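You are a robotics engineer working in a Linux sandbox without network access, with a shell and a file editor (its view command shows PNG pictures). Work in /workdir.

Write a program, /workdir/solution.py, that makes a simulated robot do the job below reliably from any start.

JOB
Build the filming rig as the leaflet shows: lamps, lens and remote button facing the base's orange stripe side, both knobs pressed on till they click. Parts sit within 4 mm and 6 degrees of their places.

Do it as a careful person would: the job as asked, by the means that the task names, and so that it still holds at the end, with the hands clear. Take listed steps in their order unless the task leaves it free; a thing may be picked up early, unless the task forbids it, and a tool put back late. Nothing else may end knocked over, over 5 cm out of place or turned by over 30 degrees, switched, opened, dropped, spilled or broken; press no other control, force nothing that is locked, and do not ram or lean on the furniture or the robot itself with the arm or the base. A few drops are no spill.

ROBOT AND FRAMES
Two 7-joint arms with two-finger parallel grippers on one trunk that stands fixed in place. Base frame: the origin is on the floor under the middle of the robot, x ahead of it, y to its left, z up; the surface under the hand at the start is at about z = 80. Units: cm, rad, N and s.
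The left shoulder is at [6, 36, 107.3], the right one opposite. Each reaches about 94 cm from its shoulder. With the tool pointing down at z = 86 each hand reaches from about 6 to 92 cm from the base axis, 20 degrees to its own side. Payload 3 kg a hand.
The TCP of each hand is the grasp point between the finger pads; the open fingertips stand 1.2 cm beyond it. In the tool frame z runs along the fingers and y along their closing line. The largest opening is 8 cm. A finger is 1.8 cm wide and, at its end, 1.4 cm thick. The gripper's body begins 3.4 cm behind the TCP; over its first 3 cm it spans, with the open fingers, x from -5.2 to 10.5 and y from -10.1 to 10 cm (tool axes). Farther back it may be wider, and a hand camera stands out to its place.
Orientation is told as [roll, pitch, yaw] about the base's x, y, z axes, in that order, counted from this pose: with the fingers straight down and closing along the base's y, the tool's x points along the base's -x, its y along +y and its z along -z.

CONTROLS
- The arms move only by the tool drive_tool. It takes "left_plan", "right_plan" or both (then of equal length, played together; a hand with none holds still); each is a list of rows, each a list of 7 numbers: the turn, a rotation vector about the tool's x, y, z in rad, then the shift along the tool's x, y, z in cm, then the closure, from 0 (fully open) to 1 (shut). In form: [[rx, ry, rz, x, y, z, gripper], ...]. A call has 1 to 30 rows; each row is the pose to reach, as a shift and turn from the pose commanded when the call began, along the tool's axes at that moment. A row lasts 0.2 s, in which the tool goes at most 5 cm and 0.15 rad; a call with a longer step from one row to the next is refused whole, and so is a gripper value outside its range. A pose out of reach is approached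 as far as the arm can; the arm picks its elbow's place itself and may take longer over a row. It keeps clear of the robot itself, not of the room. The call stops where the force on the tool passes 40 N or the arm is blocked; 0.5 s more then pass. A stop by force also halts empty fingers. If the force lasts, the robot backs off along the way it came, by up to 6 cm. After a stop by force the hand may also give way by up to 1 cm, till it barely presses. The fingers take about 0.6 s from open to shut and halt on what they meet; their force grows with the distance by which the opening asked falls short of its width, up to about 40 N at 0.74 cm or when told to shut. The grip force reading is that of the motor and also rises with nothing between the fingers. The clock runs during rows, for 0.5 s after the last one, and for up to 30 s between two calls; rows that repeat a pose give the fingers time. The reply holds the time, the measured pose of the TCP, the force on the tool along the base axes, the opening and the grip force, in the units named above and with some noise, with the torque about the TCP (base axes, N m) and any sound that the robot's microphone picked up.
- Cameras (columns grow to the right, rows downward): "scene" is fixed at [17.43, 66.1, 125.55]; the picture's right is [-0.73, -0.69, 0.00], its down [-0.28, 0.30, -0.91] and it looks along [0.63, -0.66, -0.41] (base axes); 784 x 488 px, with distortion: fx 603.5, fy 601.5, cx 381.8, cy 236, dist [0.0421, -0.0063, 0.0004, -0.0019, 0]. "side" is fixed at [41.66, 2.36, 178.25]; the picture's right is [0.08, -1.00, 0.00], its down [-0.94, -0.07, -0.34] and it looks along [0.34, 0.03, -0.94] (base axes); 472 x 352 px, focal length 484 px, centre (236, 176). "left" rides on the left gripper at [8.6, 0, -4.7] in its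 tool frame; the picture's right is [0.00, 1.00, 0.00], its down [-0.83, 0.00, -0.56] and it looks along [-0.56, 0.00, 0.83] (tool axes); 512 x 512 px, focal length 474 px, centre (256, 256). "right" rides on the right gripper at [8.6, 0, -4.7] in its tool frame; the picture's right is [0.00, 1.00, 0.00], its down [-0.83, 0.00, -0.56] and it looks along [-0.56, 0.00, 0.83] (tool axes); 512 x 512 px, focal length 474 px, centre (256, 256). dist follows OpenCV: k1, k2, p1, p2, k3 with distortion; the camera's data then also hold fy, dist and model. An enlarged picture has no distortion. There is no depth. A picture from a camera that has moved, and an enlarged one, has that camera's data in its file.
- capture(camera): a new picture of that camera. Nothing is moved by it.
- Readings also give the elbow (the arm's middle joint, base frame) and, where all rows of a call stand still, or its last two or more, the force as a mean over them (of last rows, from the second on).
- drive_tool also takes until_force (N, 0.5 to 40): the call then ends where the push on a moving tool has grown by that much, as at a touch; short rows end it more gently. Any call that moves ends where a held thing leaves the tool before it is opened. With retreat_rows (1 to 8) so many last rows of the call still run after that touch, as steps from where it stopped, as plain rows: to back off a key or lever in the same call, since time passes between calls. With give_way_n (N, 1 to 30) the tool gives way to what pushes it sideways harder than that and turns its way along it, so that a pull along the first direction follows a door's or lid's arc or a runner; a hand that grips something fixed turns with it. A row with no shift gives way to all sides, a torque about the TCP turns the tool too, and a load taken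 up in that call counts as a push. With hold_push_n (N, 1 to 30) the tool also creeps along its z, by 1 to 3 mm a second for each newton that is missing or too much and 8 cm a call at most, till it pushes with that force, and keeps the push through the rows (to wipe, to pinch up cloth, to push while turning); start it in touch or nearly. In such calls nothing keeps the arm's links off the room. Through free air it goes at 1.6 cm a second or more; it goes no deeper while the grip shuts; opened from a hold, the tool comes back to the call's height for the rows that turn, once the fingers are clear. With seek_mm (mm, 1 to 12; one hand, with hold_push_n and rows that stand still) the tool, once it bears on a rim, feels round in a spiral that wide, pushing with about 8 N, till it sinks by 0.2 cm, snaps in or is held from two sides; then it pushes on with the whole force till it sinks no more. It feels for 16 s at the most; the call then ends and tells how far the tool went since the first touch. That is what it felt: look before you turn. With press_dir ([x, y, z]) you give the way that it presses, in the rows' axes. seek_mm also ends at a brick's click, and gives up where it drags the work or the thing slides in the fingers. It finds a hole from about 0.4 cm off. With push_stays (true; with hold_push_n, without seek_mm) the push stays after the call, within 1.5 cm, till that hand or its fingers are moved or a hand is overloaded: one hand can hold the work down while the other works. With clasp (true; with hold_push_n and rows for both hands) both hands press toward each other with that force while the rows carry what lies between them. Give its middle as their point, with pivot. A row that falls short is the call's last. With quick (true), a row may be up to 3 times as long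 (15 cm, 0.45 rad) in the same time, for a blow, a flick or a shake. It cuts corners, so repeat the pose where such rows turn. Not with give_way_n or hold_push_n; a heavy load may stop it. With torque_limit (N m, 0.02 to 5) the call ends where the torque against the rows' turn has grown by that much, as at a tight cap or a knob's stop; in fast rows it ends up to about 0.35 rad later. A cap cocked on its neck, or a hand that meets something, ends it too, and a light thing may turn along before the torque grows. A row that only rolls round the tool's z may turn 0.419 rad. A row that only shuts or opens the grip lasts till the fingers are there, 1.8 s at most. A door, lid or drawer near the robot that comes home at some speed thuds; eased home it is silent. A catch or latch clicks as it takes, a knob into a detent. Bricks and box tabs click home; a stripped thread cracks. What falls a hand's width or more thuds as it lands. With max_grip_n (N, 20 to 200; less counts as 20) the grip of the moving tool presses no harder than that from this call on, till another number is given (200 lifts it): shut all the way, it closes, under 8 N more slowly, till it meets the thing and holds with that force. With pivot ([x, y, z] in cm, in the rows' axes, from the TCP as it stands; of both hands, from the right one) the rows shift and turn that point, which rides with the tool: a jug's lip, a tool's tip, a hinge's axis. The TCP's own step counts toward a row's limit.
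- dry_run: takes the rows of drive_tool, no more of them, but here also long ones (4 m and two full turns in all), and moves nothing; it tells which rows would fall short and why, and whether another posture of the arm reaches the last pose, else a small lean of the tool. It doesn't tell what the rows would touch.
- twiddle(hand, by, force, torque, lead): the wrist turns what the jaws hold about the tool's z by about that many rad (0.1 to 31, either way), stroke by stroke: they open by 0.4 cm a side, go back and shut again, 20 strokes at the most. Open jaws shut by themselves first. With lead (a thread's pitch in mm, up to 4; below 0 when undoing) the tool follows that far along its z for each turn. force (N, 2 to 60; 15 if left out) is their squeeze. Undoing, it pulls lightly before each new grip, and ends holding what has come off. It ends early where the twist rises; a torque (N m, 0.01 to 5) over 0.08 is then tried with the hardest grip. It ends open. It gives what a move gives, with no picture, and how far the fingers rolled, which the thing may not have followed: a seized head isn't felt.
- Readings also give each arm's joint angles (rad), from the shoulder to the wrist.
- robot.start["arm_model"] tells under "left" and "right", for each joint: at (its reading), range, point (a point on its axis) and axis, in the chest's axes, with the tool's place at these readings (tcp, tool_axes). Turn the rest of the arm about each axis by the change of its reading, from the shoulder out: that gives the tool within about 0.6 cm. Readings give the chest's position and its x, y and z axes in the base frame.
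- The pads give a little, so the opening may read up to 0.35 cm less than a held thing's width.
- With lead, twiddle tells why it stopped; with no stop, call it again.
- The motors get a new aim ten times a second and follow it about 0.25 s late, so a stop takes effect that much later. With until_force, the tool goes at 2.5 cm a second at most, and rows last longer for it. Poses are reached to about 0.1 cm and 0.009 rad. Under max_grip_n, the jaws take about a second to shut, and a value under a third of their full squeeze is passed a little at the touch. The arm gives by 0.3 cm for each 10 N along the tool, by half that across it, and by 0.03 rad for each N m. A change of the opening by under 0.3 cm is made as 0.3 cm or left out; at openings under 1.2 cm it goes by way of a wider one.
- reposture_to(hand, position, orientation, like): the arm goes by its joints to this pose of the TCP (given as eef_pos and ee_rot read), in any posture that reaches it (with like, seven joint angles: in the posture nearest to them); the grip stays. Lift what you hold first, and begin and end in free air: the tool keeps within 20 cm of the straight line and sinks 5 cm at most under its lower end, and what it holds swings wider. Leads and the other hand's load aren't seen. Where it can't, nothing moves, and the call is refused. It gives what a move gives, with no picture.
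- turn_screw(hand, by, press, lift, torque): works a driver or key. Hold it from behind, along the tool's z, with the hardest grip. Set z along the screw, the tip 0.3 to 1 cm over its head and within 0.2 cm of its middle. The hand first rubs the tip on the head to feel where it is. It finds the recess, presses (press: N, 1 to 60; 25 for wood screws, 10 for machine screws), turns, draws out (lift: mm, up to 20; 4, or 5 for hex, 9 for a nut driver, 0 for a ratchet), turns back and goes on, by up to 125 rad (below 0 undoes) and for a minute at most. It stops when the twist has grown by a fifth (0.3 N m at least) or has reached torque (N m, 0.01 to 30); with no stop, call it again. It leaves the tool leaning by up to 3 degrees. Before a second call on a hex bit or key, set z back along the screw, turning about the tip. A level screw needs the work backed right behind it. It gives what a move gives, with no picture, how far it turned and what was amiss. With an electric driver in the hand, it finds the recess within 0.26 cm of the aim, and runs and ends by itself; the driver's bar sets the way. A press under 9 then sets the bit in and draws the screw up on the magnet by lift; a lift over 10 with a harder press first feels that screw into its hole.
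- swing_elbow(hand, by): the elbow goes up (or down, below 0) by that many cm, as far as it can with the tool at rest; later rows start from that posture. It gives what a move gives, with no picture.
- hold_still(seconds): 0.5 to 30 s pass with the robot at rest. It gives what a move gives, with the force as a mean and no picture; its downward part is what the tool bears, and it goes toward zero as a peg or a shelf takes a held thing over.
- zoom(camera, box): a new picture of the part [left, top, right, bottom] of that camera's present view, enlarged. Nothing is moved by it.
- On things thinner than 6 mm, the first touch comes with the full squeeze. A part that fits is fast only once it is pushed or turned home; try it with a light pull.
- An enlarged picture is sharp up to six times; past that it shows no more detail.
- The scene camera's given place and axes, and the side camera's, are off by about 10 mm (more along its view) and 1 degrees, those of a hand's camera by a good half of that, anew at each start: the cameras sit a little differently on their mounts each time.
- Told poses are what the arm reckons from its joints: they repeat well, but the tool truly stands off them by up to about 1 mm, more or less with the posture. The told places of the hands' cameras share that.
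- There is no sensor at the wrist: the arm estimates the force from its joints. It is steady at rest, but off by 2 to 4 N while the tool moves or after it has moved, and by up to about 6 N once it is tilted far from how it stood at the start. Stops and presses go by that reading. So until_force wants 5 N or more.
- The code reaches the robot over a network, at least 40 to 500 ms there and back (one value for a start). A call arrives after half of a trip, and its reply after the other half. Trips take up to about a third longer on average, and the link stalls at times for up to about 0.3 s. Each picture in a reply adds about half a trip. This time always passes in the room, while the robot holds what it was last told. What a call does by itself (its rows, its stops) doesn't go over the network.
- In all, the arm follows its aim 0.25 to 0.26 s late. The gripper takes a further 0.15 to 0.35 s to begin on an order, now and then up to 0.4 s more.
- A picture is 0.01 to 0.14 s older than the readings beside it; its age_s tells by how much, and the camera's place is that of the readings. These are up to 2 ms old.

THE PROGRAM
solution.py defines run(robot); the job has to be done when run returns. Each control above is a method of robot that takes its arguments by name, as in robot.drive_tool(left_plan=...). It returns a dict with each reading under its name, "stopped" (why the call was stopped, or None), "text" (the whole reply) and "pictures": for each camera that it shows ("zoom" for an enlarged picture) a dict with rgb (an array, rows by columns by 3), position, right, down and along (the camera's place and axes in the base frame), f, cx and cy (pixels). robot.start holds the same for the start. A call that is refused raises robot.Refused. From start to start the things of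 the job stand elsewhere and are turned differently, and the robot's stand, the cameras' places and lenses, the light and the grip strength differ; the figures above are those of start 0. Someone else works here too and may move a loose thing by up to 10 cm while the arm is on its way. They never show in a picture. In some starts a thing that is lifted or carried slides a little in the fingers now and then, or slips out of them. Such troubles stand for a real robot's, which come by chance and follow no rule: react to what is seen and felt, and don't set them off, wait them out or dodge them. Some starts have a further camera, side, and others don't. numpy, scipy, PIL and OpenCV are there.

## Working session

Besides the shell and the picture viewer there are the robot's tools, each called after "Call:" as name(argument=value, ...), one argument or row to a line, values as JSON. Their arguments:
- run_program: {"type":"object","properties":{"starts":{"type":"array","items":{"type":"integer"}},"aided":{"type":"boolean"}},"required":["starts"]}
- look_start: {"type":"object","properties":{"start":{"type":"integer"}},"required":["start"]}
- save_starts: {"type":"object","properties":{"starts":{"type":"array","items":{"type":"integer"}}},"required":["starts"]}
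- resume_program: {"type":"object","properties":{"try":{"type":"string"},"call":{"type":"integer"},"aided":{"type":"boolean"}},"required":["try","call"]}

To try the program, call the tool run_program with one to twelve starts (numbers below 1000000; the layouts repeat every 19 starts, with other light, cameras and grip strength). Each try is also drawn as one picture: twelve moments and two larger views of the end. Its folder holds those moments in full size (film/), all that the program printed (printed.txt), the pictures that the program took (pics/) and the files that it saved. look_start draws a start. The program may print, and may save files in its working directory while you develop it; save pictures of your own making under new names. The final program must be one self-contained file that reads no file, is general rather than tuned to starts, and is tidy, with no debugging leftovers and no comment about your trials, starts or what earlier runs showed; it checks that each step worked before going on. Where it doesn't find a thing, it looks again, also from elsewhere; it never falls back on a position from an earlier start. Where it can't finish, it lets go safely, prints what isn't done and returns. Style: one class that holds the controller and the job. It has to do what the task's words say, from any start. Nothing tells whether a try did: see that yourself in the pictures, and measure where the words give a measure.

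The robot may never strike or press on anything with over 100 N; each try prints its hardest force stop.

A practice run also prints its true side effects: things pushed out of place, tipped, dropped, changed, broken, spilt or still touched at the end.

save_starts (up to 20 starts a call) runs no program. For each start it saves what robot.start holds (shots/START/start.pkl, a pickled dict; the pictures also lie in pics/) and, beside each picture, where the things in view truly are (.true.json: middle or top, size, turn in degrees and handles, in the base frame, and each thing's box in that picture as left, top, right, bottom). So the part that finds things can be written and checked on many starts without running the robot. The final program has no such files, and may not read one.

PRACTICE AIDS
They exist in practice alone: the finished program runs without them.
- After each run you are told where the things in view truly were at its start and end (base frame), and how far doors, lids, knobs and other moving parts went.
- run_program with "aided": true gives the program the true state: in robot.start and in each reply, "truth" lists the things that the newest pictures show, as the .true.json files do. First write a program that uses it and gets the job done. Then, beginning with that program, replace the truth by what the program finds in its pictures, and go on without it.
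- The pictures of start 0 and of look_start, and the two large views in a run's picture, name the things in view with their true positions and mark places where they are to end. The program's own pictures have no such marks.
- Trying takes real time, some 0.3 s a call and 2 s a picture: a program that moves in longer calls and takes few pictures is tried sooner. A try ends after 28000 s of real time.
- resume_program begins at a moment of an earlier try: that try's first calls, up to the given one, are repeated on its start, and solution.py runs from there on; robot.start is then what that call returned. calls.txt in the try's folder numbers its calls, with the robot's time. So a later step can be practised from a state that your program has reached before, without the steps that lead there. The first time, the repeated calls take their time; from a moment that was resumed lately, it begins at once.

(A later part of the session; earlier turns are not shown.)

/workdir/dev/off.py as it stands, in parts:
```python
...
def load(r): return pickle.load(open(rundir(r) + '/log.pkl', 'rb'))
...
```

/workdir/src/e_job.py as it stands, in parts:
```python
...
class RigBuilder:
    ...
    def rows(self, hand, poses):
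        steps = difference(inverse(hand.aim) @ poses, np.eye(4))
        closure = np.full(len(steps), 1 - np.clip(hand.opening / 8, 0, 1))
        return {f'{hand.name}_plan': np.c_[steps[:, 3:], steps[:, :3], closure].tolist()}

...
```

Call:
run_program(
  starts=[3,13,14,18,0,4,2,6],
)

```text
start 3: the program ran to its end; ended at 926 s after 434 calls; force stops 13, the hardest at 48 N; side effects: none; picture: runs/014_start3/film.png
truly, at the start (base frame, cm): rig base middle [67.3, 5.0, 82.5], turned -90.0 degrees; long post middle [57.3, 25.5, 86.4], turned -90.0 degrees; long post middle [69.3, 25.5, 86.4], turned -90.0 degrees; short post middle [63.3, 25.5, 84.4], turned -90.0 degrees; lamp head middle [58.0, 34.0, 84.0], turned -90.0 degrees; battery pack middle [56.8, -25.0, 83.1], turned -90.0 degrees; orange filter middle [72.0, -16.5, 84.8], turned -90.0 degrees; lamp head middle [68.0, 34.0, 84.0], turned -90.0 degrees; battery pack middle [56.8, -31.0, 83.1], turned -90.0 degrees; blue filter middle [65.5, -16.5, 84.8], turned -90.0 degrees; camera cradle middle [76.8, 36.0, 82.2], turned -90.0 degrees; pocket camera middle [64.9, -28.0, 82.8], turned -90.0 degrees; stick microphone middle [75.3, 25.5, 84.5], turned -90.0 degrees; microphone windshield middle [73.8, -28.0, 82.6], turned -90.0 degrees; shutter remote middle [58.8, -16.5, 83.5], turned -90.0 degrees; lamp knob middle [57.3, 41.0, 81.2], turned -90.0 degrees
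truly, at the end (base frame, cm): rig base middle [67.3, 5.0, 82.5], turned -90.0 degrees; long post middle [69.2, 16.0, 87.6], turned -90.0 degrees; long post middle [69.1, -6.0, 87.6], turned -90.0 degrees; short post middle [69.1, 5.0, 85.6], turned 180.0 degrees; lamp head middle [70.1, 16.0, 94.4], turned -90.0 degrees; battery pack middle [52.3, 7.8, 84.7], turned -121.0 degrees; orange filter middle [68.1, 15.9, 95.3], turned -90.0 degrees; lamp head middle [52.1, 7.9, 83.2], turned -122.0 degrees; battery pack middle [71.7, 15.9, 93.8], turned -90.0 degrees; blue filter middle [51.4, 8.4, 81.0], turned -121.0 degrees; camera cradle middle [69.1, 5.0, 89.0], turned -90.0 degrees; pocket camera middle [68.7, 5.0, 91.9], turned -90.0 degrees; stick microphone middle [64.7, 10.6, 85.7], turned -104.0 degrees; microphone windshield middle [64.7, 10.7, 88.7], turned -52.0 degrees; shutter remote middle [64.7, -0.6, 84.7], turned -90.0 degrees; lamp knob middle [46.5, 16.1, 80.7], turned -48.0 degrees
Setback: the lamp does not seem to be in its seat.
Setback: the lamp or the left post is not where it was.
Setback: the left hand was stopped on its way.
Setback: the right hand was stopped on its way.
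Setback: the right hand was stopped on its way.
Setback: the right hand was stopped on its way.
Setback: the right hand was stopped on its way.
Setback: the right hand was stopped on its way.
Setback: the right hand was stopped on its way.
Setback: the right hand was stopped on its way.
Setback: the right hand was stopped on its way.
Setback: the right hand was stopped on its way.
Setback: the right hand was stopped on its way.
Setback: the right hand was stopped on its way.
Setback: the right hand was stopped on its way.
Setback: the left hand was stopped on its way.
Stopped: too many setbacks.
Not done: right knob, left knob.
time 925.9 done 14

start 13: the program ran to its end; ended at 917 s after 453 calls; force stops 1, the hardest at 40 N; side effects: none; picture: runs/014_start13/film.png
truly, at the start (base frame, cm): rig base middle [77.3, 5.0, 82.5], turned -90.0 degrees; long post middle [67.3, 25.5, 86.4], turned -90.0 degrees; long post middle [79.3, 25.5, 86.4], turned -90.0 degrees; short post middle [73.3, 25.5, 84.4], turned -90.0 degrees; lamp head middle [68.0, 34.0, 84.0], turned -90.0 degrees; battery pack middle [66.8, -25.0, 83.1], turned -90.0 degrees; orange filter middle [82.0, -16.5, 84.8], turned -90.0 degrees; lamp head middle [78.0, 34.0, 84.0], turned -90.0 degrees; battery pack middle [66.8, -31.0, 83.1], turned -90.0 degrees; blue filter middle [75.5, -16.5, 84.8], turned -90.0 degrees; camera cradle middle [86.8, 36.0, 82.2], turned -90.0 degrees; pocket camera middle [74.9, -28.0, 82.8], turned -90.0 degrees; stick microphone middle [85.3, 25.5, 84.5], turned -90.0 degrees; microphone windshield middle [83.8, -28.0, 82.6], turned -90.0 degrees; shutter remote middle [68.8, -16.5, 83.5], turned -90.0 degrees; lamp knob middle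 [67.3, 41.0, 81.2], turned -90.0 degrees
truly, at the end (base frame, cm): rig base middle [77.3, 5.0, 82.5], turned -90.0 degrees; long post middle [79.1, -6.0, 87.6], turned -90.0 degrees; long post middle [79.1, 16.0, 87.6], turned -90.0 degrees; short post middle [79.1, 5.0, 85.6], turned -180.0 degrees; lamp head middle [78.5, 0.0, 84.9], turned 24.0 degrees; battery pack middle [80.0, -0.2, 84.8], turned 95.0 degrees; orange filter middle [77.8, 16.0, 95.3], turned -90.0 degrees; lamp head middle [79.9, 16.0, 94.4], turned -90.0 degrees; battery pack middle [81.4, 16.0, 93.8], turned -90.0 degrees; blue filter middle [76.2, 1.1, 84.8], turned 23.0 degrees; camera cradle middle [79.1, 5.0, 89.0], turned 92.0 degrees; pocket camera middle [78.8, 4.9, 91.9], turned -88.0 degrees; stick microphone middle [74.7, 10.6, 85.7], turned -109.0 degrees; microphone windshield middle [74.7, 10.7, 88.7], turned -114.0 degrees; shutter remote middle [74.7, -0.6, 84.7], turned -90.0 degrees; lamp knob middle [67.3, 41.0, 81.2], turned -90.0 degrees
Setback: the cradle slipped out of the fingers.
Setback: the lamp does not seem to be in its seat.
Setback: the left hand was stopped on its way.
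Setback: the right hand was stopped on its way.
Setback: the knob or the right lamp is not where it was.
Stopped: the lamp is not to be found.
Not done: right lamp, right battery, blue filter, right knob, left knob.
time 916.7 done 11

start 14: the program ran to its end; ended at 1114 s after 465 calls; force stops 5, the hardest at 40 N; side effects: none; picture: runs/014_start14/film.png
truly, at the start (base frame, cm): rig base middle [72.3, 0.0, 82.5], turned -90.0 degrees; long post middle [62.3, 20.5, 86.4], turned -90.0 degrees; long post middle [74.3, 20.5, 86.4], turned -90.0 degrees; short post middle [68.3, 20.5, 84.4], turned -90.0 degrees; lamp head middle [63.0, 29.0, 84.0], turned -90.0 degrees; battery pack middle [61.8, -30.0, 83.1], turned -90.0 degrees; orange filter middle [77.0, -21.5, 84.8], turned -90.0 degrees; lamp head middle [73.0, 29.0, 84.0], turned -90.0 degrees; battery pack middle [50.6, -28.4, 82.6], turned -73.0 degrees; blue filter middle [70.5, -21.5, 84.8], turned -90.0 degrees; camera cradle middle [81.8, 31.0, 82.2], turned -90.0 degrees; pocket camera middle [69.9, -33.0, 82.8], turned -90.0 degrees; stick microphone middle [80.3, 20.5, 84.5], turned -90.0 degrees; microphone windshield middle [78.8, -33.0, 82.6], turned -90.0 degrees; shutter remote middle [63.8, -21.5, 83.5], turned -90.0 degrees; lamp knob middle [62.3, 36.0, 81.2], turned -90.0 degrees
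truly, at the end (base frame, cm): rig base middle [72.4, 0.0, 82.5], turned -90.0 degrees; long post middle [74.2, -11.0, 87.6], turned 180.0 degrees; long post middle [74.3, 11.0, 87.6], turned -90.0 degrees; short post middle [74.2, 0.0, 85.6], turned 180.0 degrees; lamp head middle [61.9, -13.7, 82.8], turned 38.0 degrees; battery pack middle [76.5, 11.0, 93.8], turned -90.0 degrees; orange filter middle [72.9, 10.9, 95.3], turned -91.0 degrees; lamp head middle [75.0, 11.0, 94.4], turned -90.0 degrees; battery pack middle [59.4, -23.6, 82.5], turned -88.0 degrees; blue filter middle [60.1, -11.4, 83.1], turned 37.0 degrees; camera cradle middle [74.2, 0.0, 89.0], turned -91.0 degrees; pocket camera middle [73.8, 0.0, 91.9], turned -91.0 degrees; stick microphone middle [69.8, 5.6, 85.7], turned -90.0 degrees; microphone windshield middle [69.8, 5.6, 88.7], turned -63.0 degrees; shutter remote middle [69.8, -5.6, 84.7], turned -90.0 degrees; lamp knob middle [61.8, 0.1, 81.2], turned -96.0 degrees
Setback: the lamp does not seem to be in its seat.
Setback: the lamp does not go into its seat.
Setback: the lamp does not go into its seat.
Setback: the battery slipped out of the fingers.
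Setback: the left hand was stopped on its way.
Setback: the right hand was stopped on its way.
Setback: the right hand was stopped on its way.
Setback: the right hand was stopped on its way.
Setback: the right hand was stopped on its way.
Setback: the right hand was stopped on its way.
Setback: the knob or the right lamp is not where it was.
Stopped: the lamp is not to be found.
Not done: right lamp, right battery, blue filter, right knob, left knob.
time 1114.0 done 11

start 18: the program ran to its end; ended at 1024 s after 381 calls; force stops 3, the hardest at 62 N; side effects: none; picture: runs/014_start18/film.png
truly, at the start (base frame, cm): rig base middle [67.3, 0.0, 82.5], turned -90.0 degrees; long post middle [57.3, 20.5, 86.4], turned -90.0 degrees; long post middle [69.3, 20.5, 86.4], turned -90.0 degrees; short post middle [63.3, 20.5, 84.4], turned -90.0 degrees; lamp head middle [58.0, 29.0, 84.0], turned -90.0 degrees; battery pack middle [56.8, -30.0, 83.1], turned -90.0 degrees; orange filter middle [72.0, -21.5, 84.8], turned -90.0 degrees; lamp head middle [68.0, 29.0, 84.0], turned -90.0 degrees; battery pack middle [40.5, -21.5, 82.6], turned 16.0 degrees; blue filter middle [65.5, -21.5, 84.8], turned -90.0 degrees; camera cradle middle [76.8, 31.0, 82.2], turned -90.0 degrees; pocket camera middle [64.9, -33.0, 82.8], turned -90.0 degrees; stick microphone middle [75.3, 20.5, 84.5], turned -90.0 degrees; microphone windshield middle [73.8, -33.0, 82.6], turned -90.0 degrees; shutter remote middle [58.8, -21.5, 83.5], turned -90.0 degrees; lamp knob middle [48.6, 36.9, 80.9], turned 82.0 degrees
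truly, at the end (base frame, cm): rig base middle [67.3, 0.0, 82.5], turned -90.0 degrees; long post middle [69.1, -11.0, 87.6], turned 180.0 degrees; long post middle [69.2, 11.0, 87.6], turned -90.0 degrees; short post middle [69.1, 0.0, 85.6], turned 180.0 degrees; lamp head middle [48.3, 10.1, 83.8], turned -37.0 degrees; battery pack middle [49.2, 11.3, 83.4], turned -37.0 degrees; orange filter middle [68.0, 10.9, 95.3], turned -90.0 degrees; lamp head middle [70.1, 10.9, 94.4], turned -90.0 degrees; battery pack middle [71.6, 10.9, 93.8], turned 90.0 degrees; blue filter middle [46.9, 8.4, 84.5], turned -37.0 degrees; camera cradle middle [69.1, 0.0, 89.0], turned -91.0 degrees; pocket camera middle [68.8, 0.0, 91.9], turned -91.0 degrees; stick microphone middle [64.7, 5.6, 85.7], turned -99.0 degrees; microphone windshield middle [64.7, 5.6, 88.7], turned -140.0 degrees; shutter remote middle [64.7, -5.6, 84.7], turned -90.0 degrees; lamp knob middle [48.6, 36.9, 80.9], turned 82.0 degrees
Setback: the cradle slipped out of the fingers.
Setback: the left hand was stopped on its way.
Setback: the left hand was stopped on its way.
Setback: the right hand was stopped on its way.
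Setback: the right hand was stopped on its way.
Setback: the right hand was stopped on its way.
Setback: the knob or the right lamp is not where it was.
Stopped: the battery is not to be found.
Not done: right lamp, right battery, blue filter, right knob, left knob.
time 1023.9 done 11

start 0: the program ran to its end; ended at 588 s after 635 calls; force stops 0; side effects: none; picture: runs/014_start0/film.png
truly, at the start (base frame, cm): rig base middle [77.3, 5.0, 82.5], turned -90.0 degrees; long post middle [67.3, 25.5, 86.4], turned -90.0 degrees; long post middle [79.3, 25.5, 86.4], turned -90.0 degrees; short post middle [73.3, 25.5, 84.4], turned -90.0 degrees; lamp head middle [68.0, 34.0, 84.0], turned -90.0 degrees; battery pack middle [66.8, -25.0, 83.1], turned -90.0 degrees; orange filter middle [82.0, -16.5, 84.8], turned -90.0 degrees; lamp head middle [78.0, 34.0, 84.0], turned -90.0 degrees; battery pack middle [57.2, -18.2, 80.8], turned -93.0 degrees; blue filter middle [75.5, -16.5, 84.8], turned -90.0 degrees; camera cradle middle [86.8, 36.0, 82.2], turned -90.0 degrees; pocket camera middle [74.9, -28.0, 82.8], turned -90.0 degrees; stick microphone middle [85.3, 25.5, 84.5], turned -90.0 degrees; microphone windshield middle [83.8, -28.0, 82.6], turned -90.0 degrees; shutter remote middle [68.8, -16.5, 83.5], turned -90.0 degrees; lamp knob middle [59.5, 36.6, 81.0], turned -54.0 degrees
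truly, at the end (base frame, cm): rig base middle [77.3, 5.0, 82.5], turned -90.0 degrees; long post middle [79.1, -6.0, 87.6], turned -90.0 degrees; long post middle [79.1, 16.0, 87.6], turned -90.0 degrees; short post middle [79.1, 5.0, 85.6], turned -180.0 degrees; lamp head middle [68.0, 34.0, 84.0], turned -90.0 degrees; battery pack middle [66.8, -25.0, 83.1], turned -90.0 degrees; orange filter middle [82.1, -16.5, 84.8], turned -90.0 degrees; lamp head middle [78.0, 34.0, 84.0], turned -90.0 degrees; battery pack middle [57.2, -18.2, 80.8], turned -93.0 degrees; blue filter middle [75.6, -16.5, 84.8], turned -90.0 degrees; camera cradle middle [86.8, 36.0, 82.2], turned -90.0 degrees; pocket camera middle [74.9, -28.0, 82.8], turned -90.0 degrees; stick microphone middle [74.7, 10.7, 85.7], turned -95.0 degrees; microphone windshield middle [74.6, 10.6, 88.7], turned -121.0 degrees; shutter remote middle [74.7, -0.6, 84.7], turned -90.0 degrees; lamp knob middle [59.5, 36.6, 81.0], turned -54.0 degrees
Setback: the long post does not go into its seat.
Setback: the long post does not seem to be in its seat.
Setback: no grasp brings the cradle to its place.
Setback: no grasp brings the cradle to its place.
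Setback: no grasp brings the cradle to its place.
Setback: no grasp brings the cradle to its place.
Setback: no grasp brings the cradle to its place.
Setback: no grasp brings the cradle to its place.
Setback: no grasp brings the cradle to its place.
Setback: no grasp brings the cradle to its place.
Setback: no grasp brings the cradle to its place.
Setback: no grasp brings the cradle to its place.
Setback: no grasp brings the cradle to its place.
Setback: no grasp brings the cradle to its place.
Setback: no grasp brings the cradle to its place.
Setback: no grasp brings the cradle to its place.
Stopped: too many setbacks.
Not done: cradle, camera, right lamp, left lamp, right battery, left battery, orange filter, blue filter, right knob, left knob.
time 587.6 done 6

start 4: the program ran to its end; ended at 590 s after 316 calls; force stops 0; side effects: none; picture: runs/014_start4/film.png
truly, at the start (base frame, cm): rig base middle [72.3, 5.0, 82.5], turned -90.0 degrees; long post middle [62.3, 25.5, 86.4], turned -90.0 degrees; long post middle [74.3, 25.5, 86.4], turned -90.0 degrees; short post middle [68.3, 25.5, 84.4], turned -90.0 degrees; lamp head middle [63.0, 34.0, 84.0], turned -90.0 degrees; battery pack middle [51.7, -22.6, 80.8], turned 131.0 degrees; orange filter middle [77.0, -16.5, 84.8], turned -90.0 degrees; lamp head middle [73.0, 34.0, 84.0], turned -90.0 degrees; battery pack middle [51.3, -13.9, 82.6], turned 162.0 degrees; blue filter middle [70.5, -16.5, 84.8], turned -90.0 degrees; camera cradle middle [81.8, 36.0, 82.2], turned -90.0 degrees; pocket camera middle [69.9, -28.0, 82.8], turned -90.0 degrees; stick microphone middle [80.3, 25.5, 84.5], turned -90.0 degrees; microphone windshield middle [78.8, -28.0, 82.6], turned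 -90.0 degrees; shutter remote middle [63.8, -16.5, 83.5], turned -90.0 degrees; lamp knob middle [62.3, 41.0, 81.2], turned -90.0 degrees
truly, at the end (base frame, cm): rig base middle [72.3, 5.0, 82.5], turned -90.0 degrees; long post middle [74.2, -6.0, 87.6], turned -90.0 degrees; long post middle [74.1, 16.0, 87.6], turned -90.0 degrees; short post middle [74.1, 5.0, 85.6], turned -180.0 degrees; lamp head middle [75.1, -6.0, 94.4], turned -90.0 degrees; battery pack middle [76.4, 15.9, 93.8], turned -90.0 degrees; orange filter middle [72.8, 15.9, 95.3], turned -90.0 degrees; lamp head middle [74.9, 15.9, 94.4], turned -90.0 degrees; battery pack middle [76.5, -6.0, 93.8], turned 90.0 degrees; blue filter middle [58.0, 5.3, 80.6], turned -94.0 degrees; camera cradle middle [74.1, 5.0, 89.0], turned -90.0 degrees; pocket camera middle [73.8, 5.0, 91.9], turned -90.0 degrees; stick microphone middle [69.7, 10.6, 85.7], turned -146.0 degrees; microphone windshield middle [69.7, 10.7, 88.7], turned -147.0 degrees; shutter remote middle [69.7, -0.6, 84.7], turned -90.0 degrees; lamp knob middle [62.3, 41.0, 81.2], turned -90.0 degrees
Setback: the right hand was stopped on its way.
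Setback: the right hand was stopped on its way.
Setback: the right hand was stopped on its way.
Setback: the right hand was stopped on its way.
Setback: the right hand was stopped on its way.
Setback: the right hand was stopped on its way.
Setback: the right hand was stopped on its way.
Setback: the right hand was stopped on its way.
Setback: the right hand was stopped on its way.
Setback: the right hand was stopped on its way.
Setback: the right hand was stopped on its way.
Setback: the right hand was stopped on its way.
Setback: the right hand was stopped on its way.
Setback: the right hand was stopped on its way.
Setback: the right hand was stopped on its way.
Setback: the right hand was stopped on its way.
Stopped: too many setbacks.
Not done: blue filter, right knob, left knob.
time 589.6 done 13

start 2: the program ran to its end; ended at 747 s after 353 calls; force stops 0; side effects: none; picture: runs/014_start2/film.png
truly, at the start (base frame, cm): rig base middle [77.3, 5.0, 82.5], turned -90.0 degrees; long post middle [67.3, 25.5, 86.4], turned -90.0 degrees; long post middle [79.3, 25.5, 86.4], turned -90.0 degrees; short post middle [73.3, 25.5, 84.4], turned -90.0 degrees; lamp head middle [53.5, 16.5, 83.5], turned -77.0 degrees; battery pack middle [55.9, -19.9, 82.6], turned 52.0 degrees; orange filter middle [82.0, -16.5, 84.8], turned -90.0 degrees; lamp head middle [78.0, 34.0, 84.0], turned -90.0 degrees; battery pack middle [66.8, -31.0, 83.1], turned -90.0 degrees; blue filter middle [75.5, -16.5, 84.8], turned -90.0 degrees; camera cradle middle [86.8, 36.0, 82.2], turned -90.0 degrees; pocket camera middle [74.9, -28.0, 82.8], turned -90.0 degrees; stick microphone middle [85.3, 25.5, 84.5], turned -90.0 degrees; microphone windshield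 middle [83.8, -28.0, 82.6], turned -90.0 degrees; shutter remote middle [68.8, -16.5, 83.5], turned -90.0 degrees; lamp knob middle [67.3, 41.0, 81.2], turned -90.0 degrees
truly, at the end (base frame, cm): rig base middle [77.1, 5.0, 82.5], turned -90.0 degrees; long post middle [78.9, -6.0, 87.6], turned -90.0 degrees; long post middle [79.1, 16.0, 87.6], turned -90.0 degrees; short post middle [78.9, 4.9, 85.6], turned 180.0 degrees; lamp head middle [79.7, -6.0, 94.4], turned -90.0 degrees; battery pack middle [81.2, -6.0, 93.8], turned -90.0 degrees; orange filter middle [70.6, 4.9, 81.8], turned -90.0 degrees; lamp head middle [79.9, 16.0, 94.4], turned -90.0 degrees; battery pack middle [81.4, 16.0, 93.8], turned 90.0 degrees; blue filter middle [75.6, -16.5, 84.8], turned -90.0 degrees; camera cradle middle [78.9, 5.0, 89.0], turned 90.0 degrees; pocket camera middle [78.6, 5.0, 91.9], turned -90.0 degrees; stick microphone middle [74.5, 10.6, 85.7], turned -92.0 degrees; microphone windshield middle [74.5, 10.6, 88.7], turned -115.0 degrees; shutter remote middle [74.5, -0.6, 84.7], turned -90.0 degrees; lamp knob middle [67.3, 41.0, 81.2], turned -90.0 degrees
Setback: the battery does not go into its seat.
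Setback: the right hand was stopped on its way.
Setback: the right hand was stopped on its way.
Setback: no grasp brings the orange filter to its place.
Setback: the right hand was stopped on its way.
Setback: the right hand was stopped on its way.
Setback: the right hand was stopped on its way.
Setback: the right hand was stopped on its way.
Setback: the right hand was stopped on its way.
Setback: the right hand was stopped on its way.
Setback: the right hand was stopped on its way.
Setback: the right hand was stopped on its way.
Setback: the right hand was stopped on its way.
Setback: the right hand was stopped on its way.
Setback: the right hand was stopped on its way.
Setback: the right hand was stopped on its way.
Stopped: too many setbacks.
Not done: orange filter, blue filter, right knob, left knob.
time 747.0 done 12

start 6: the program ran to its end; ended at 784 s after 392 calls; force stops 6, the hardest at 48 N; side effects: none; picture: runs/014_start6/film.png
truly, at the start (base frame, cm): rig base middle [67.3, -15.0, 82.5], turned -90.0 degrees; long post middle [57.3, 5.5, 86.4], turned -90.0 degrees; long post middle [69.3, 5.5, 86.4], turned -90.0 degrees; short post middle [63.3, 5.5, 84.4], turned -90.0 degrees; lamp head middle [58.0, 14.0, 84.0], turned -90.0 degrees; battery pack middle [45.3, -41.1, 82.6], turned 26.0 degrees; orange filter middle [72.0, -36.5, 84.8], turned -90.0 degrees; lamp head middle [68.0, 14.0, 84.0], turned -90.0 degrees; battery pack middle [56.8, -51.0, 83.1], turned -90.0 degrees; blue filter middle [65.5, -36.5, 84.8], turned -90.0 degrees; camera cradle middle [76.8, 16.0, 82.2], turned -90.0 degrees; pocket camera middle [64.9, -48.0, 82.8], turned -90.0 degrees; stick microphone middle [75.3, 5.5,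 84.5], turned -90.0 degrees; microphone windshield middle [73.8, -48.0, 82.6], turned -90.0 degrees; shutter remote middle [58.8, -36.5, 83.5], turned -90.0 degrees; lamp knob middle [57.3, 21.0, 81.2], turned -90.0 degrees
truly, at the end (base frame, cm): rig base middle [67.3, -15.0, 82.5], turned -90.0 degrees; long post middle [69.1, -26.0, 87.6], turned 180.0 degrees; long post middle [69.1, -4.0, 87.6], turned -90.0 degrees; short post middle [69.1, -15.0, 85.6], turned 180.0 degrees; lamp head middle [52.3, -14.8, 83.2], turned -91.0 degrees; battery pack middle [71.3, -4.0, 93.9], turned 90.0 degrees; orange filter middle [67.6, -4.0, 95.2], turned -90.0 degrees; lamp head middle [69.8, -4.0, 94.4], turned -90.0 degrees; battery pack middle [52.7, -14.8, 84.7], turned -91.0 degrees; blue filter middle [51.5, -14.7, 81.0], turned -91.0 degrees; camera cradle middle [69.1, -15.0, 89.0], turned -90.0 degrees; pocket camera middle [68.8, -15.0, 91.9], turned -90.0 degrees; stick microphone middle [64.7, -9.4, 85.7], turned -98.0 degrees; microphone windshield middle [64.7, -9.3, 88.7], turned -53.0 degrees; shutter remote middle [64.7, -20.6, 84.7], turned -90.0 degrees; lamp knob middle [45.5, -15.6, 80.7], turned -115.0 degrees
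Setback: the right hand was stopped on its way.
Setback: the right hand was stopped on its way.
Setback: the right hand was stopped on its way.
Setback: the right hand was stopped on its way.
Setback: the right hand was stopped on its way.
Setback: the right hand was stopped on its way.
Setback: the right hand was stopped on its way.
Setback: the knob or the right lamp is not where it was.
Stopped: the lamp is not to be found.
Not done: right lamp, right battery, blue filter, right knob, left knob.
time 784.4 done 11
```

```bash
cd /workdir; awk '/PLAN right knob/{f=1} f' runs/014_start18/trace.txt | cut -c1-210 | head -42; echo ......; awk '/PLAN right knob/{f=1} f' runs/014_start6/trace.txt | cut -c1-210 | head -34
```

```text
[ 596.2 c267] PLAN right knob left cost 2.0 w1.8  [0.  0.  1.7] [-1. -7.] -10 25.6 -> [-0. -5.] 0 2.0 cpu 11.2
[ 596.2 c268] drive l 10  [62.37, 36.07, 89.13] F [0.8, -0.3, 1.1] w 3.06 
[ 599.6 c269] picture 74
[ 599.6 c269]   obs knob q0.88 s1.00 d[0.08 0.08 0.04] [-0.2  0.  -0. ] sd[0.09 0.02 0.09]
[ 599.6 c270] drive l 2  [62.97, 36.08, 84.69] F [0.3, -0.3, 1.3] w 3.06 
[ 602.1 c271] drive l 6 {'until_force': 10} [63.3, 36.05, 82.24] F [0.1, -0.1, 2.5] w 3.06 
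[ 604.2 c272] drive l 1  [63.29, 36.04, 82.23] F [0.1, -0.2, 2.4] w 1.65 
[ 605.8 c273] drive l 2  [63.27, 35.97, 84.65] F [0.6, 0.9, 0.4] w 1.65 
[ 607.1 c273] < take True
[ 607.1 c274] drive l 19  [69.71, -11.23, 104.18] F [0.2, -0.2, 0.1] w 1.65 
[ 612.0 c275] picture 75
[ 612.0 c275]   obs knob q0.94 s0.25 d[ 0.05 -0.    0.05] [-0.  -0.1  0. ] sd[0.1  0.02 0.06]
[ 612.0 c275]   obs base q0.84 s0.20 d[-0.02  0.24 -0.01] [-0. -0.  0.] sd[0.02 0.02 0.05]
[ 612.0 c275]   obs lamp q0.72 s0.76 d[-0.03  0.06 -0.1 ] [-0.  -0.2 -0.3] sd[0.03 0.01 0.04]
[ 612.0 c276] drive l 4  [69.52, -10.95, 100.56] F [0.8, -0.6, 0.4] w 1.65 
[ 615.3 c277] picture 76
[ 615.3 c277]   obs knob q0.93 s0.25 d[ 0.01  0.   -0.  ] [ 0. -0. -0.] sd[0.1  0.02 0.06]
[ 615.3 c277]   obs lamp q0.70 s0.70 d[ 0.01  0.01 -0.03] [ 0. -0.  0.] sd[0.03 0.01 0.03]
[ 615.3 c278] drive l 9 {'until_force': 8} [69.44, -10.99, 98.92] F [0.2, 0.3, 2.4] w 1.65 stopped in row 9 (left hand): the force on the tool changed by as much
[ 619.4 c278] < insert True
[ 619.4 c279] drive l 10 {'until_force': 28} [69.51, -11.08, 98.76] F [0.4, 1.2, 25.1] w 1.65  heard: snap
[ 622.3 c280] drive l 1  [69.5, -11.05, 98.8] F [0.1, -0.4, 1.0] w 2.95 
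[ 624.8 c281] drive l 6  [68.77, -10.99, 104.1] F [0.9, -0.7, 0.9] w 2.95 
[ 626.9 c281] EXC in press_knob RuntimeError('the left hand was stopped on its way')
[ 626.9 c281] EXC in advance RuntimeError('the left hand was stopped on its way')
[ 626.9 c282] drive l 9 {'until_force': 20} [68.44, -10.94, 108.03] F [0.0, -0.9, 0.9] w 2.95 
[ 629.7 c283] drive l 10  [60.86, 13.83, 114.32] F [0.3, -0.3, 1.6] w 8.01 
[ 632.6 c284] picture 77
[ 632.6 c285] drive l 16  [59.63, -12.8, 114.26] F [0.4, 0.0, 1.2] w 8.01 
[ 637.8 c286] picture 78
[ 637.8 c286]   obs base q0.73 s0.67 d[-0.01 -0.04 -0.05] [-0.1  0.  -0. ] sd[0.02 0.02 0.04]
[ 637.8 c286]   obs base q0.72 s0.61 d[ 0.04  0.04 -0.02] [ 0.1 -0.   0. ] sd[0.02 0.02 0.04]
[ 637.8 c286]   obs remote q0.84 s0.75 d[-0.04 -0.   -0.  ] [-0.5  0.4 -0.3] sd[0.04 0.08 0.08]
[ 637.8 c286]   obs remote q0.86 s0.75 d[ 0.03 -0.01  0.01] [ 0.2 -0.1  0.2] sd[0.05 0.06 0.09]
[ 637.8 c286]   obs windshield q0.99 s1.00 d[-0.01 -0.    0.01] [ 0.2  0.3 -0. ] sd[0.04 0.05 0.08]
[ 637.8 c286]   obs windshield q0.98 s1.00 d[-0.   -0.    0.02] [-0.2 -0.   0. ] sd[0.03 0.06 0.07]
[ 637.8 c286]   obs cradle q0.77 s0.55 d[-0.04 -0.05 -0.  ] [0.3 0.3 0.2] sd[0.04 0.06 0.08]
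[ 637.8 c286]   obs cradle q0.68 s0.57 d[0.02 0.03 0.  ] [-0.4 -0.2 -0.2] sd[0.04 0.06 0.08]
[ 637.8 c286]   obs cradle q0.70 s0.57 d[ 0.06  0.09 -0.1 ] [-0.3 -0.2 -0.2] sd[0.1  0.14 0.21]
[ 637.8 c286]   obs camera q0.83 s0.81 d[-0.01 -0.05  0.03] [0.5 0.2 0.5] sd[0.05 0.06 0.07]
[ 637.8 c286]   obs camera q0.83 s0.83 d[0.02 0.06 0.01] [-0.9 -0.4 -0.9] sd[0.05 0.06 0.07]
[ 637.8 c286]   obs lamp q0.53 s0.65 d[ 0.16 -0.01  0.04] [0.3 1.5 2.1] sd[0.03 0.07 0.06]
......
[ 453.6 c267] PLAN right knob right cost 1.4 w1.8  [0.  0.  1.7] [-0. -0.] 54 3.8 -> [0. 3.] 0 13.5 cpu 1.4
[ 453.6 c268] drive r 18  [57.21, 21.09, 89.2] F [-0.6, -0.5, -0.1] w 3.1 
[ 460.6 c269] picture 68
[ 460.6 c269]   obs knob q0.87 s1.00 d[ 0.01  0.05 -0.01] [0.1 0.2 0. ] sd[0.05 0.06 0.11]
[ 460.6 c270] drive r 2  [57.24, 21.05, 84.72] F [-0.6, -0.3, 0.8] w 3.1 
[ 462.1 c271] drive r 6 {'until_force': 10} [57.23, 21.02, 82.15] F [-0.3, 0.0, -0.9] w 3.1 
[ 464.0 c272] drive r 1  [57.23, 21.01, 82.13] F [-0.3, -0.3, -1.0] w 1.63 
[ 465.2 c273] drive r 2  [57.3, 21.0, 84.63] F [-0.6, -0.6, -0.9] w 1.63 
[ 466.2 c273] < take True
[ 466.2 c274] drive r 19  [70.12, -25.96, 104.15] F [-0.8, 0.4, 0.5] w 1.63 
[ 470.7 c275] picture 69
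[ 470.7 c275]   obs knob q0.64 s0.39 d[ 0.09 -0.    0.11] [-0.1 -0.1  0. ] sd[0.08 0.02 0.07]
[ 470.7 c275]   obs knob q0.68 s0.40 d[ 0.11 -0.    0.09] [-0.1 -0.1  0. ] sd[0.26 0.02 0.27]
[ 470.7 c275]   obs knob q0.64 s0.39 d[ 0.11 -0.    0.1 ] [-0.  -0.2  0. ] sd[0.3  0.02 0.31]
[ 470.7 c275]   obs base q0.70 s0.32 d[ 0.02 -0.08  0.02] [ 0. -0. -0.] sd[0.01 0.02 0.05]
[ 470.7 c275]   obs lamp q0.61 s0.76 d[ 0.02 -0.   -0.03] [ 0.1  0.2 -0.1] sd[0.02 0.01 0.04]
[ 470.7 c275]   obs lamp q0.60 s0.76 d[ 0.05 -0.   -0.08] [ 0.   0.2 -0.1] sd[0.04 0.01 0.06]
[ 470.7 c276] drive r 4  [69.87, -26.02, 100.55] F [-1.2, -1.2, -1.3] w 1.63 
[ 473.5 c277] picture 70
[ 473.5 c277]   obs knob q0.68 s0.39 d[ 0.01  0.   -0.  ] [-0.  -0.1  0. ] sd[0.08 0.02 0.07]
[ 473.5 c277]   obs knob q0.69 s0.40 d[ 0.03  0.   -0.02] [-0.  0.  0.] sd[0.27 0.02 0.27]
[ 473.5 c277]   obs knob q0.69 s0.40 d[ 0.03  0.   -0.01] [ 0. -0.  0.] sd[0.28 0.02 0.29]
[ 473.5 c277]   obs lamp q0.62 s0.72 d[ 0.04 -0.03  0.01] [-0.  0. -0.] sd[0.03 0.01 0.03]
[ 473.5 c278] drive r 9 {'until_force': 8} [69.83, -26.0, 98.85] F [0.6, -1.4, 0.0] w 1.63 stopped in row 9 (right hand): the force on the tool changed by as muc
[ 477.0 c278] < insert True
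[ 477.0 c279] drive r 10 {'until_force': 28} [69.96, -25.95, 98.66] F [-1.5, -1.1, 25.9] w 1.63  heard: snap
[ 479.6 c280] drive r 1  [69.91, -25.94, 98.71] F [-0.3, -0.5, -1.9] w 3.03 
[ 481.9 c281] drive r 6  [70.14, -26.08, 103.98] F [-0.9, -1.1, -1.4] w 3.03 
[ 483.7 c281] EXC in press_knob RuntimeError('the right hand was stopped on its way')
[ 483.7 c281] EXC in advance RuntimeError('the right hand was stopped on its way')
[ 483.7 c282] drive r 9 {'until_force': 20} [70.38, -26.02, 107.93] F [-0.1, -0.7, -0.1] w 3.03 
[ 486.1 c283] drive r 10  [60.09, -1.61, 113.51] F [-0.5, 0.2, 0.0] w 7.95 
[ 488.8 c284] picture 71
[ 488.8 c285] drive r 16  [60.38, -28.52, 113.64] F [0.1, 0.6, -1.6] w 7.95 
```

```bash
cd /workdir; awk '/PLAN blue filter/{f=1} f' runs/014_start4/trace.txt | cut -c1-230 | head -34; echo ......; awk '/PLAN orange filter/{f=1} f' runs/014_start2/trace.txt | cut -c1-230 | head -30; sed -n 275,283p runs/014_start6/calls.txt | cut -c1-200
cat > solution.py <<'EOF'
def run(robot):
    def go(rows, **k):
        r = robot.drive_tool(right_plan=rows, **k)
        t = r['text'].split('\n')
        print('>>', rows[-1], k, r['right_eef_pos'], r['right_contact_force'], r['right_grip_width'], r['stopped'], [l for l in t if not l.startswith(('left_', 'right_', 'chest', 'time'))])
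    print(robot.start['right_eef_pos'])
    go([[0, 0, 0, 0, 0, .18 * k, 1] for k in range(1, 11)], until_force=28)
    go([[0, 0, 0, 0, 0, 0, 1]] * 3)
    go([[0, 0, 0, 0, 0, 0, .62]])
    go([[0, 0, 0, 0, 0, -2, .62], [0, 0, 0, 0, 0, -4, .62], [0, 0, 0, 0, 0, -4, .62]])
EOF
```

```text
[ 521.3 c267] PLAN blue filter right cost 2.2 w0.3  [0.  0.  7.9] [0. 4.] 90 11.5 -> [-0.  1.] 89 5.9 cpu 0.5
[ 521.3 c268] drive r 15  [71.36, -16.53, 95.79] F [-1.3, -0.1, 1.5] w 1.51 
[ 525.3 c269] picture 71
[ 525.3 c269]   obs blue filter q0.87 s0.73 d[-0.02 -0.02 -0.01] [ 0.3 -0.3  0. ] sd[0.02 0.18 0.12]
[ 525.3 c270] drive r 2  [71.02, -16.53, 91.31] F [-1.1, 0.1, 2.2] w 1.51 
[ 527.1 c271] drive r 6 {'until_force': 10} [70.86, -16.57, 88.77] F [-1.3, 0.3, 1.4] w 1.51 
[ 529.0 c272] drive r 1  [70.85, -16.57, 88.8] F [-1.6, 0.1, 1.7] w 0.21 
[ 530.2 c273] drive r 2  [71.03, -16.61, 91.31] F [-0.3, 0.0, -0.7] w 0.21 
[ 531.4 c273] < take True
[ 531.4 c274] drive r 10  [72.54, -8.03, 109.52] F [0.0, -0.6, 1.9] w 0.21  right hand out of reach, approached as far as the arm can: row 7 (row 7: joint 1 at its end (1 is at the shoulder); short by 2.1 cm and 0.0 rad)
[ 533.7 c274] EXC in insert RuntimeError('the right hand was stopped on its way')
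[ 533.7 c274] EXC in advance RuntimeError('the right hand was stopped on its way')
[ 533.7 c275] drive r 5 {'until_force': 20} [72.64, -8.2, 109.96] F [-0.5, 0.2, 1.2] w 0.21  right hand out of reach, approached as far as the arm can: row 2 (row 2: joint 1 at its end (1 is at the shoulder); short by 0.4 cm and 0
[ 534.8 c275] < recover 
[ 534.8 c276] dry right hand would fall short: row 4 (row 4: joint 1 at its end (1 is at the shoulder); short by 2.7 cm and 0.017 rad; another posture of the arm reaches the last pose)
[ 534.8 c277] drive r 8  [62.84, 3.95, 92.57] F [-0.6, 0.9, 0.8] w 0.21  right hand out of reach, approached as far as the arm can: row 6 (row 6: joint 1 at its end (1 is at the shoulder); short by 1.8 cm and 0.0 rad)
[ 537.5 c277] EXC in stand RuntimeError('the right hand was stopped on its way')
[ 537.5 c277] EXC in set_down RuntimeError('the right hand was stopped on its way')
[ 537.5 c277] EXC in plan RuntimeError('the right hand was stopped on its way')
[ 537.5 c277] EXC in advance RuntimeError('the right hand was stopped on its way')
[ 537.5 c278] drive r 5 {'until_force': 20} [62.96, 3.83, 94.61] F [-0.4, -0.4, -0.7] w 0.21 
[ 539.4 c278] < recover 
[ 539.4 c279] dry right hand would fall short: row 1, 2, 3, 4 (row 1: joint 1 at its end (1 is at the shoulder); short by 13.4 cm and 0.0 rad; another posture of the arm reaches the last pose)
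[ 539.4 c280] drive r 3  [62.78, 4.03, 93.61] F [0.4, -0.7, 0.4] w 0.21  right hand out of reach, approached as far as the arm can: row 1 (row 1: joint 1 at its end (1 is at the shoulder); short by 2.4 cm and 0.0 rad)
[ 541.0 c280] EXC in stand RuntimeError('the right hand was stopped on its way')
[ 541.0 c280] EXC in set_down RuntimeError('the right hand was stopped on its way')
[ 541.0 c280] EXC in plan RuntimeError('the right hand was stopped on its way')
[ 541.0 c280] EXC in advance RuntimeError('the right hand was stopped on its way')
[ 541.0 c281] drive r 5 {'until_force': 20} [62.71, 4.06, 95.6] F [-1.1, -0.5, 0.3] w 0.21 
[ 542.7 c281] < recover 
[ 542.7 c282] dry right hand would fall short: row 1, 2, 3, 4 (row 1: joint 1 at its end (1 is at the shoulder); short by 12.0 cm and 0.0 rad; another posture of the arm reaches the last pose)
[ 542.7 c283] drive r 3  [62.71, 4.05, 95.35] F [-0.6, 0.5, 0.8] w 0.21  right hand out of reach, approached as far as the arm can: row 1 (row 1: joint 1 at its end (1 is at the shoulder); short by 4.2 cm and 0.0 rad)
[ 544.5 c283] EXC in stand RuntimeError('the right hand was stopped on its way')
[ 544.5 c283] EXC in set_down RuntimeError('the right hand was stopped on its way')
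......
[ 677.2 c309] PLAN orange filter right cost 8.0 w0.3 STATION blue filter [ 0.  -0.8  7.9] [14. -2.] 87 4.1 -> [15.  1.] 90 4.1 cpu 0.9
[ 677.2 c310] drive r 15  [81.67, -18.59, 95.65] F [1.0, 1.2, 2.1] w 1.57 
[ 681.5 c311] picture 76
[ 681.5 c311]   obs orange filter q0.80 s0.73 d[-0.23  0.07  0.06] [0.3 4.8 3.2] sd[0.04 0.18 0.1 ]
[ 681.5 c312] drive r 2  [82.45, -17.64, 91.11] F [0.6, 0.9, 2.2] w 1.57 
[ 683.9 c313] drive r 6 {'until_force': 10} [82.28, -17.01, 88.67] F [1.8, 0.1, 4.9] w 1.57 
[ 685.9 c314] drive r 1  [82.27, -17.01, 88.71] F [1.5, -0.1, 5.0] w 0.23 
[ 687.4 c315] drive r 2  [82.41, -16.91, 91.27] F [2.3, 1.3, 3.0] w 0.23 
[ 688.7 c315] < take True
[ 688.7 c316] drive r 11  [78.52, -12.42, 109.55] F [1.5, -0.3, 1.2] w 0.23  right hand out of reach, approached as far as the arm can: row 7 (row 7: joint 1 at its end (1 is at the shoulder); short by 1.9 cm and 0.0 rad)
[ 691.0 c316] EXC in insert RuntimeError('the right hand was stopped on its way')
[ 691.0 c316] EXC in advance RuntimeError('the right hand was stopped on its way')
[ 691.0 c317] drive r 5 {'until_force': 20} [78.41, -12.43, 110.31] F [1.1, 1.7, 1.7] w 0.23  right hand out of reach, approached as far as the arm can: row 3 (row 3: joint 1 at its end (1 is at the shoulder); short by 0.5 cm and 
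[ 692.5 c317] < recover 
[ 692.5 c318] PLAN orange filter right cost 8.3 w0.3 STATION blue filter [-0.  -0.8  7.9] [15.  2.] 90 1.5 -> [15.  1.] 90 4.1 cpu 0.6
[ 692.5 c319] drive r 4  [77.98, -10.19, 109.44] F [1.0, 1.2, 4.2] w 0.23  right hand out of reach, approached as far as the arm can: row 1 (row 1: joint 1 at its end (1 is at the shoulder); short by 0.4 cm and 0.0 rad)
[ 694.6 c319] EXC in insert RuntimeError('the right hand was stopped on its way')
[ 694.6 c319] EXC in advance RuntimeError('the right hand was stopped on its way')
[ 694.6 c320] drive r 5 {'until_force': 20} [77.89, -10.13, 109.88] F [2.7, 2.1, 2.7] w 0.23  right hand out of reach, approached as far as the arm can: row 2 (row 2: joint 1 at its end (1 is at the shoulder); short by 0.4 cm and 
[ 695.8 c320] < recover 
[ 695.8 c321] dry right hand would fall short: row 4 (row 4: joint 1 at its end (1 is at the shoulder); short by 3.0 cm and 0.0 rad; another posture of the arm reaches the last pose)
[ 695.8 c322] drive r 12  [67.06, 4.18, 91.23] F [2.6, 1.2, 1.8] w 0.23 
[ 700.1 c323] picture 77
[ 700.1 c323]   obs orange filter q0.96 s0.70 d[ 0.02 -0.06 -0.06] [-0.3 -0.1 -0.1] sd[0.03 0.1  0.09]
[ 700.1 c324] drive r 1  [67.0, 4.21, 89.84] F [-0.2, 0.1, 1.9] w 0.23 
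[ 702.1 c325] drive r 8 {'until_force': 6} [67.0, 4.2, 89.38] F [1.1, 1.6, 3.0] w 0.23 stopped in row 4 (right hand): the force on the tool changed by as muc
[ 703.7 c326] drive r 1  [67.0, 4.19, 89.4] F [1.0, 1.4, 3.4] w 1.54 
[ 705.2 c327] drive r 6  [67.11, 2.4, 96.21] F [1.2, 2.4, 1.6] w 1.54 
[ 707.2 c328] picture 78
[ 707.2 c328]   obs orange filter q0.05 s1.00 d[-0.04  0.02  0.  ] [-0.1  0.8 -0.2] sd[0.06 0.15 0.15]
275 470.8 s zoom
276 473.5 s drive_tool
277 473.6 s zoom
278 477.0 s drive_tool
279 479.6 s drive_tool
280 481.9 s drive_tool
281 483.7 s drive_tool
282 486.1 s drive_tool
283 488.8 s drive_tool
```

Call:
resume_program(
  try="014_start6",
  call=278,
)

```text
start 6: the program ran to its end; ended at 485 s after 4 calls; force stops 0; side effects: none; picture: runs/015_start6/film.png
truly, at the start (base frame, cm): rig base middle [67.3, -15.0, 82.5], turned -90.0 degrees; long post middle [57.3, 5.5, 86.4], turned -90.0 degrees; long post middle [69.3, 5.5, 86.4], turned -90.0 degrees; short post middle [63.3, 5.5, 84.4], turned -90.0 degrees; lamp head middle [58.0, 14.0, 84.0], turned -90.0 degrees; battery pack middle [45.3, -41.1, 82.6], turned 26.0 degrees; orange filter middle [72.0, -36.5, 84.8], turned -90.0 degrees; lamp head middle [68.0, 14.0, 84.0], turned -90.0 degrees; battery pack middle [56.8, -51.0, 83.1], turned -90.0 degrees; blue filter middle [65.5, -36.5, 84.8], turned -90.0 degrees; camera cradle middle [76.8, 16.0, 82.2], turned -90.0 degrees; pocket camera middle [64.9, -48.0, 82.8], turned -90.0 degrees; stick microphone middle [75.3, 5.5, 84.5], turned -90.0 degrees; microphone windshield middle [73.8, -48.0, 82.6], turned -90.0 degrees; shutter remote middle [58.8, -36.5, 83.5], turned -90.0 degrees; lamp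 knob middle [57.3, 21.0, 81.2], turned -90.0 degrees
truly, at the end (base frame, cm): rig base middle [67.3, -15.0, 82.5], turned -90.0 degrees; long post middle [69.2, -26.0, 87.6], turned -180.0 degrees; long post middle [69.1, -4.0, 87.6], turned -90.0 degrees; short post middle [69.1, -15.0, 85.6], turned 180.0 degrees; lamp head middle [70.1, -26.0, 94.4], turned -90.0 degrees; battery pack middle [71.3, -4.0, 93.9], turned 90.0 degrees; orange filter middle [67.6, -4.0, 95.2], turned -90.0 degrees; lamp head middle [69.8, -4.0, 94.4], turned -90.0 degrees; battery pack middle [71.7, -26.0, 93.8], turned -90.0 degrees; blue filter middle [68.1, -26.1, 95.3], turned -90.0 degrees; camera cradle middle [69.1, -15.0, 89.0], turned -90.0 degrees; pocket camera middle [68.8, -15.0, 91.9], turned -90.0 degrees; stick microphone middle [64.7, -9.4, 85.7], turned -98.0 degrees; microphone windshield middle [64.7, -9.3, 88.7], turned -53.0 degrees; shutter remote middle [64.7, -20.6, 84.7], turned -90.0 degrees; lamp knob middle [69.8, -26.0, 97.9], turned -144.0 degrees
[69.81, -26.03, 98.84]
>> [0, 0, 0, 0, 0, 1.7999999999999998, 1] {'until_force': 28} [69.95, -25.95, 98.63] [-1.5, -1.1, 25.9] 1.63 None ["right joints allow a turn about the tool's z of: [2.094, -4.363]", 'heard: snap']
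>> [0, 0, 0, 0, 0, 0, 1] {} [69.94, -25.95, 98.62] [-1.2, -1.1, 27.9] 1.63 None ["right joints allow a turn about the tool's z of: [2.094, -4.363]"]
>> [0, 0, 0, 0, 0, 0, 0.62] {} [69.91, -25.94, 98.71] [0.4, -1.3, -0.7] 3.03 None ["right joints allow a turn about the tool's z of: [2.094, -4.363]"]
>> [0, 0, 0, 0, 0, -4, 0.62] {} [69.93, -26.06, 101.0] [-1.0, 0.3, 0.4] 3.03 None ["right joints allow a turn about the tool's z of: [1.92, -4.363]"]
```

```bash
cd /workdir; cat dev/kin.py; python3 - <<'EOF'
import pickle, numpy as np
np.set_printoptions(precision=3, suppress=True, linewidth=200)
s=pickle.load(open('shots/4/start.pkl','rb'))
for h in ('left','right'):
    m=s['arm_model'][h]
    for k,v in m.items(): print(h,k,np.array(v).tolist() if k!='x' else v)
print(s['chest position'], s['chest axes'])
EOF
ls runs/014_start4 | head; grep -c . runs/014_start4/calls.txt
```

```text
import numpy as np,pickle,time
from lib import *
st=pickle.load(open('/workdir/shots/0/start.pkl','rb'))
def skew(a): return np.array([[0,-a[2],a[1]],[a[2],0,-a[0]],[-a[1],a[0],0]])
class Arm:
    def __init__(s,h):
        m=st['arm_model'][h];s.at=np.array(m['at']);s.lim=np.array(m['range'])
        s.pt=np.array(m['point'])+[0,0,107.3];s.ax=np.array(m['axis']);s.ax/=np.linalg.norm(s.ax,axis=1)[:,None]
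        s.tool=T(np.array(m['tool_axes']).T,np.array(m['tcp'])+[0,0,107.3])
    def fk(s,q):
        n=len(q);R=np.tile(np.eye(3),(n,1,1));t=np.zeros((n,3));P=[];A=[]
        for j in range(7):
            P.append(R@s.pt[j]+t);A.append(R@s.ax[j]);K=skew(s.ax[j]);d=(q[:,j]-s.at[j])[:,None,None]
            R=R@(np.eye(3)+np.sin(d)*K+(1-np.cos(d))*K@K);t=P[-1]-R@s.pt[j]
        return R@s.tool[:3,:3],R@s.tool[:3,3]+t,np.stack(P,1),np.stack(A,1)
    def ik(s,M,it=60,margin=.1):
        q=np.tile(s.at,(len(M),1))
        for _ in range(it):
            R,p,P,A=s.fk(q)
            e=np.c_[(M[:,:3,3]-p)/30,Rot.from_matrix(M[:,:3,:3]@R.transpose(0,2,1)).as_rotvec()]
            J=np.concatenate([np.cross(A,p[:,None]-P)/30,A],2)
            n=np.linalg.norm(e,axis=1,keepdims=True)
            dq=J@np.linalg.solve(J.transpose(0,2,1)@J+1e-3*np.eye(6),(e*np.minimum(1,.3/(n+1e-9)))[...,None])
            q=np.clip(q+dq[...,0],s.lim[:,0]+margin,s.lim[:,1]-margin)
        return q,n[:,0]<.003
if __name__=='__main__':
    for h,sg in(('left',1),('right',-1)):
        a=Arm(h);print(h,a.lim.round(2).tolist())
        for z in (84,92,100):
          for o in((0,0,0),(0,-15,0),(0,-30,0),(0,-45,0),(-20*sg,0,0),(-40*sg,0,0),(0,-30,-90*sg),(0,-45,-90*sg)):
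            out=[]
            for y in(36,16,5,-6,-16,-26):
                xs=np.arange(55,100,.5);M=np.array([T(rpy(*o),[x,sg*y,z]) for x in xs])
                q,ok=a.ik(M);out.append(xs[ok].max() if ok.any() else 0)
            print(z,o,out)
        break
left at [0.1227, -0.37664, 0.1302, 2.25741, 0.05027, 1.25734, 0.22846]
left range [[-2.86234, 2.86234], [-1.72788, 1.72788], [-2.86234, 2.86234], [0.10472, 3.03687], [-2.86234, 2.86234], [-0.57596, 3.12414], [-3.64774, 2.07694]]
left point [[6.0, 36.0, 0.0], [6.0, 36.0, 0.0], [-5.53, 37.42, 29.39], [1.88, 35.43, 32.39], [39.85, 26.18, 28.42], [39.85, 26.18, 28.42], [48.43, 24.19, 17.73]]
left axis [[0.0, 0.0, -1.0], [0.1223, 0.9925, 0.0], [0.365, -0.045, -0.9299], [0.2411, 0.9693, 0.0477], [-0.9268, 0.2154, 0.3075], [0.2264, 0.974, 0.0], [-0.0008, 0.0002, 1.0]]
left slides [False, False, False, False, False, False, False]
left tcp [48.44, 24.18, 7.73]
left tool_axes [[-1.0, -0.0002, -0.0008], [-0.0002, 1.0, -0.0002], [0.0008, -0.0002, -1.0]]
right at [0.16703, 0.04416, 0.0829, 1.89211, -0.00489, 1.2041, 0.25011]
right range [[-2.86234, 2.86234], [-1.72788, 1.72788], [-2.86234, 2.86234], [0.10472, 3.03687], [-2.86234, 2.86234], [-0.57596, 3.12414], [-3.64774, 2.07694]]
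right point [[6.0, -36.0, 0.0], [6.0, -36.0, 0.0], [7.38, -35.77, 31.57], [15.36, -33.73, 31.21], [52.96, -24.11, 25.19], [52.96, -24.11, 25.19], [61.5, -21.92, 14.51]]
right axis [[0.0, 0.0, 1.0], [-0.1663, 0.9861, 0.0], [0.0435, 0.0073, 0.999], [-0.2473, 0.9689, 0.0037], [0.9047, 0.2323, -0.3572], [-0.249, 0.9685, -0.0008], [0.0016, -0.0004, -1.0]]
right slides [False, False, False, False, False, False, False]
right tcp [61.52, -21.93, 4.51]
right tool_axes [[-1.0, -0.0015, -0.0016], [-0.0015, 1.0, -0.0005], [0.0016, -0.0004, -1.0]]
[0.0, 0.01, 107.29] [[1.0, -0.0002, 0.0], [0.0002, 1.0, 0.0], [0.0, 0.0, 1.0]]
calls.txt
film
film.png
log.pkl
pics
printed.txt
solution.py
trace.txt
316
```

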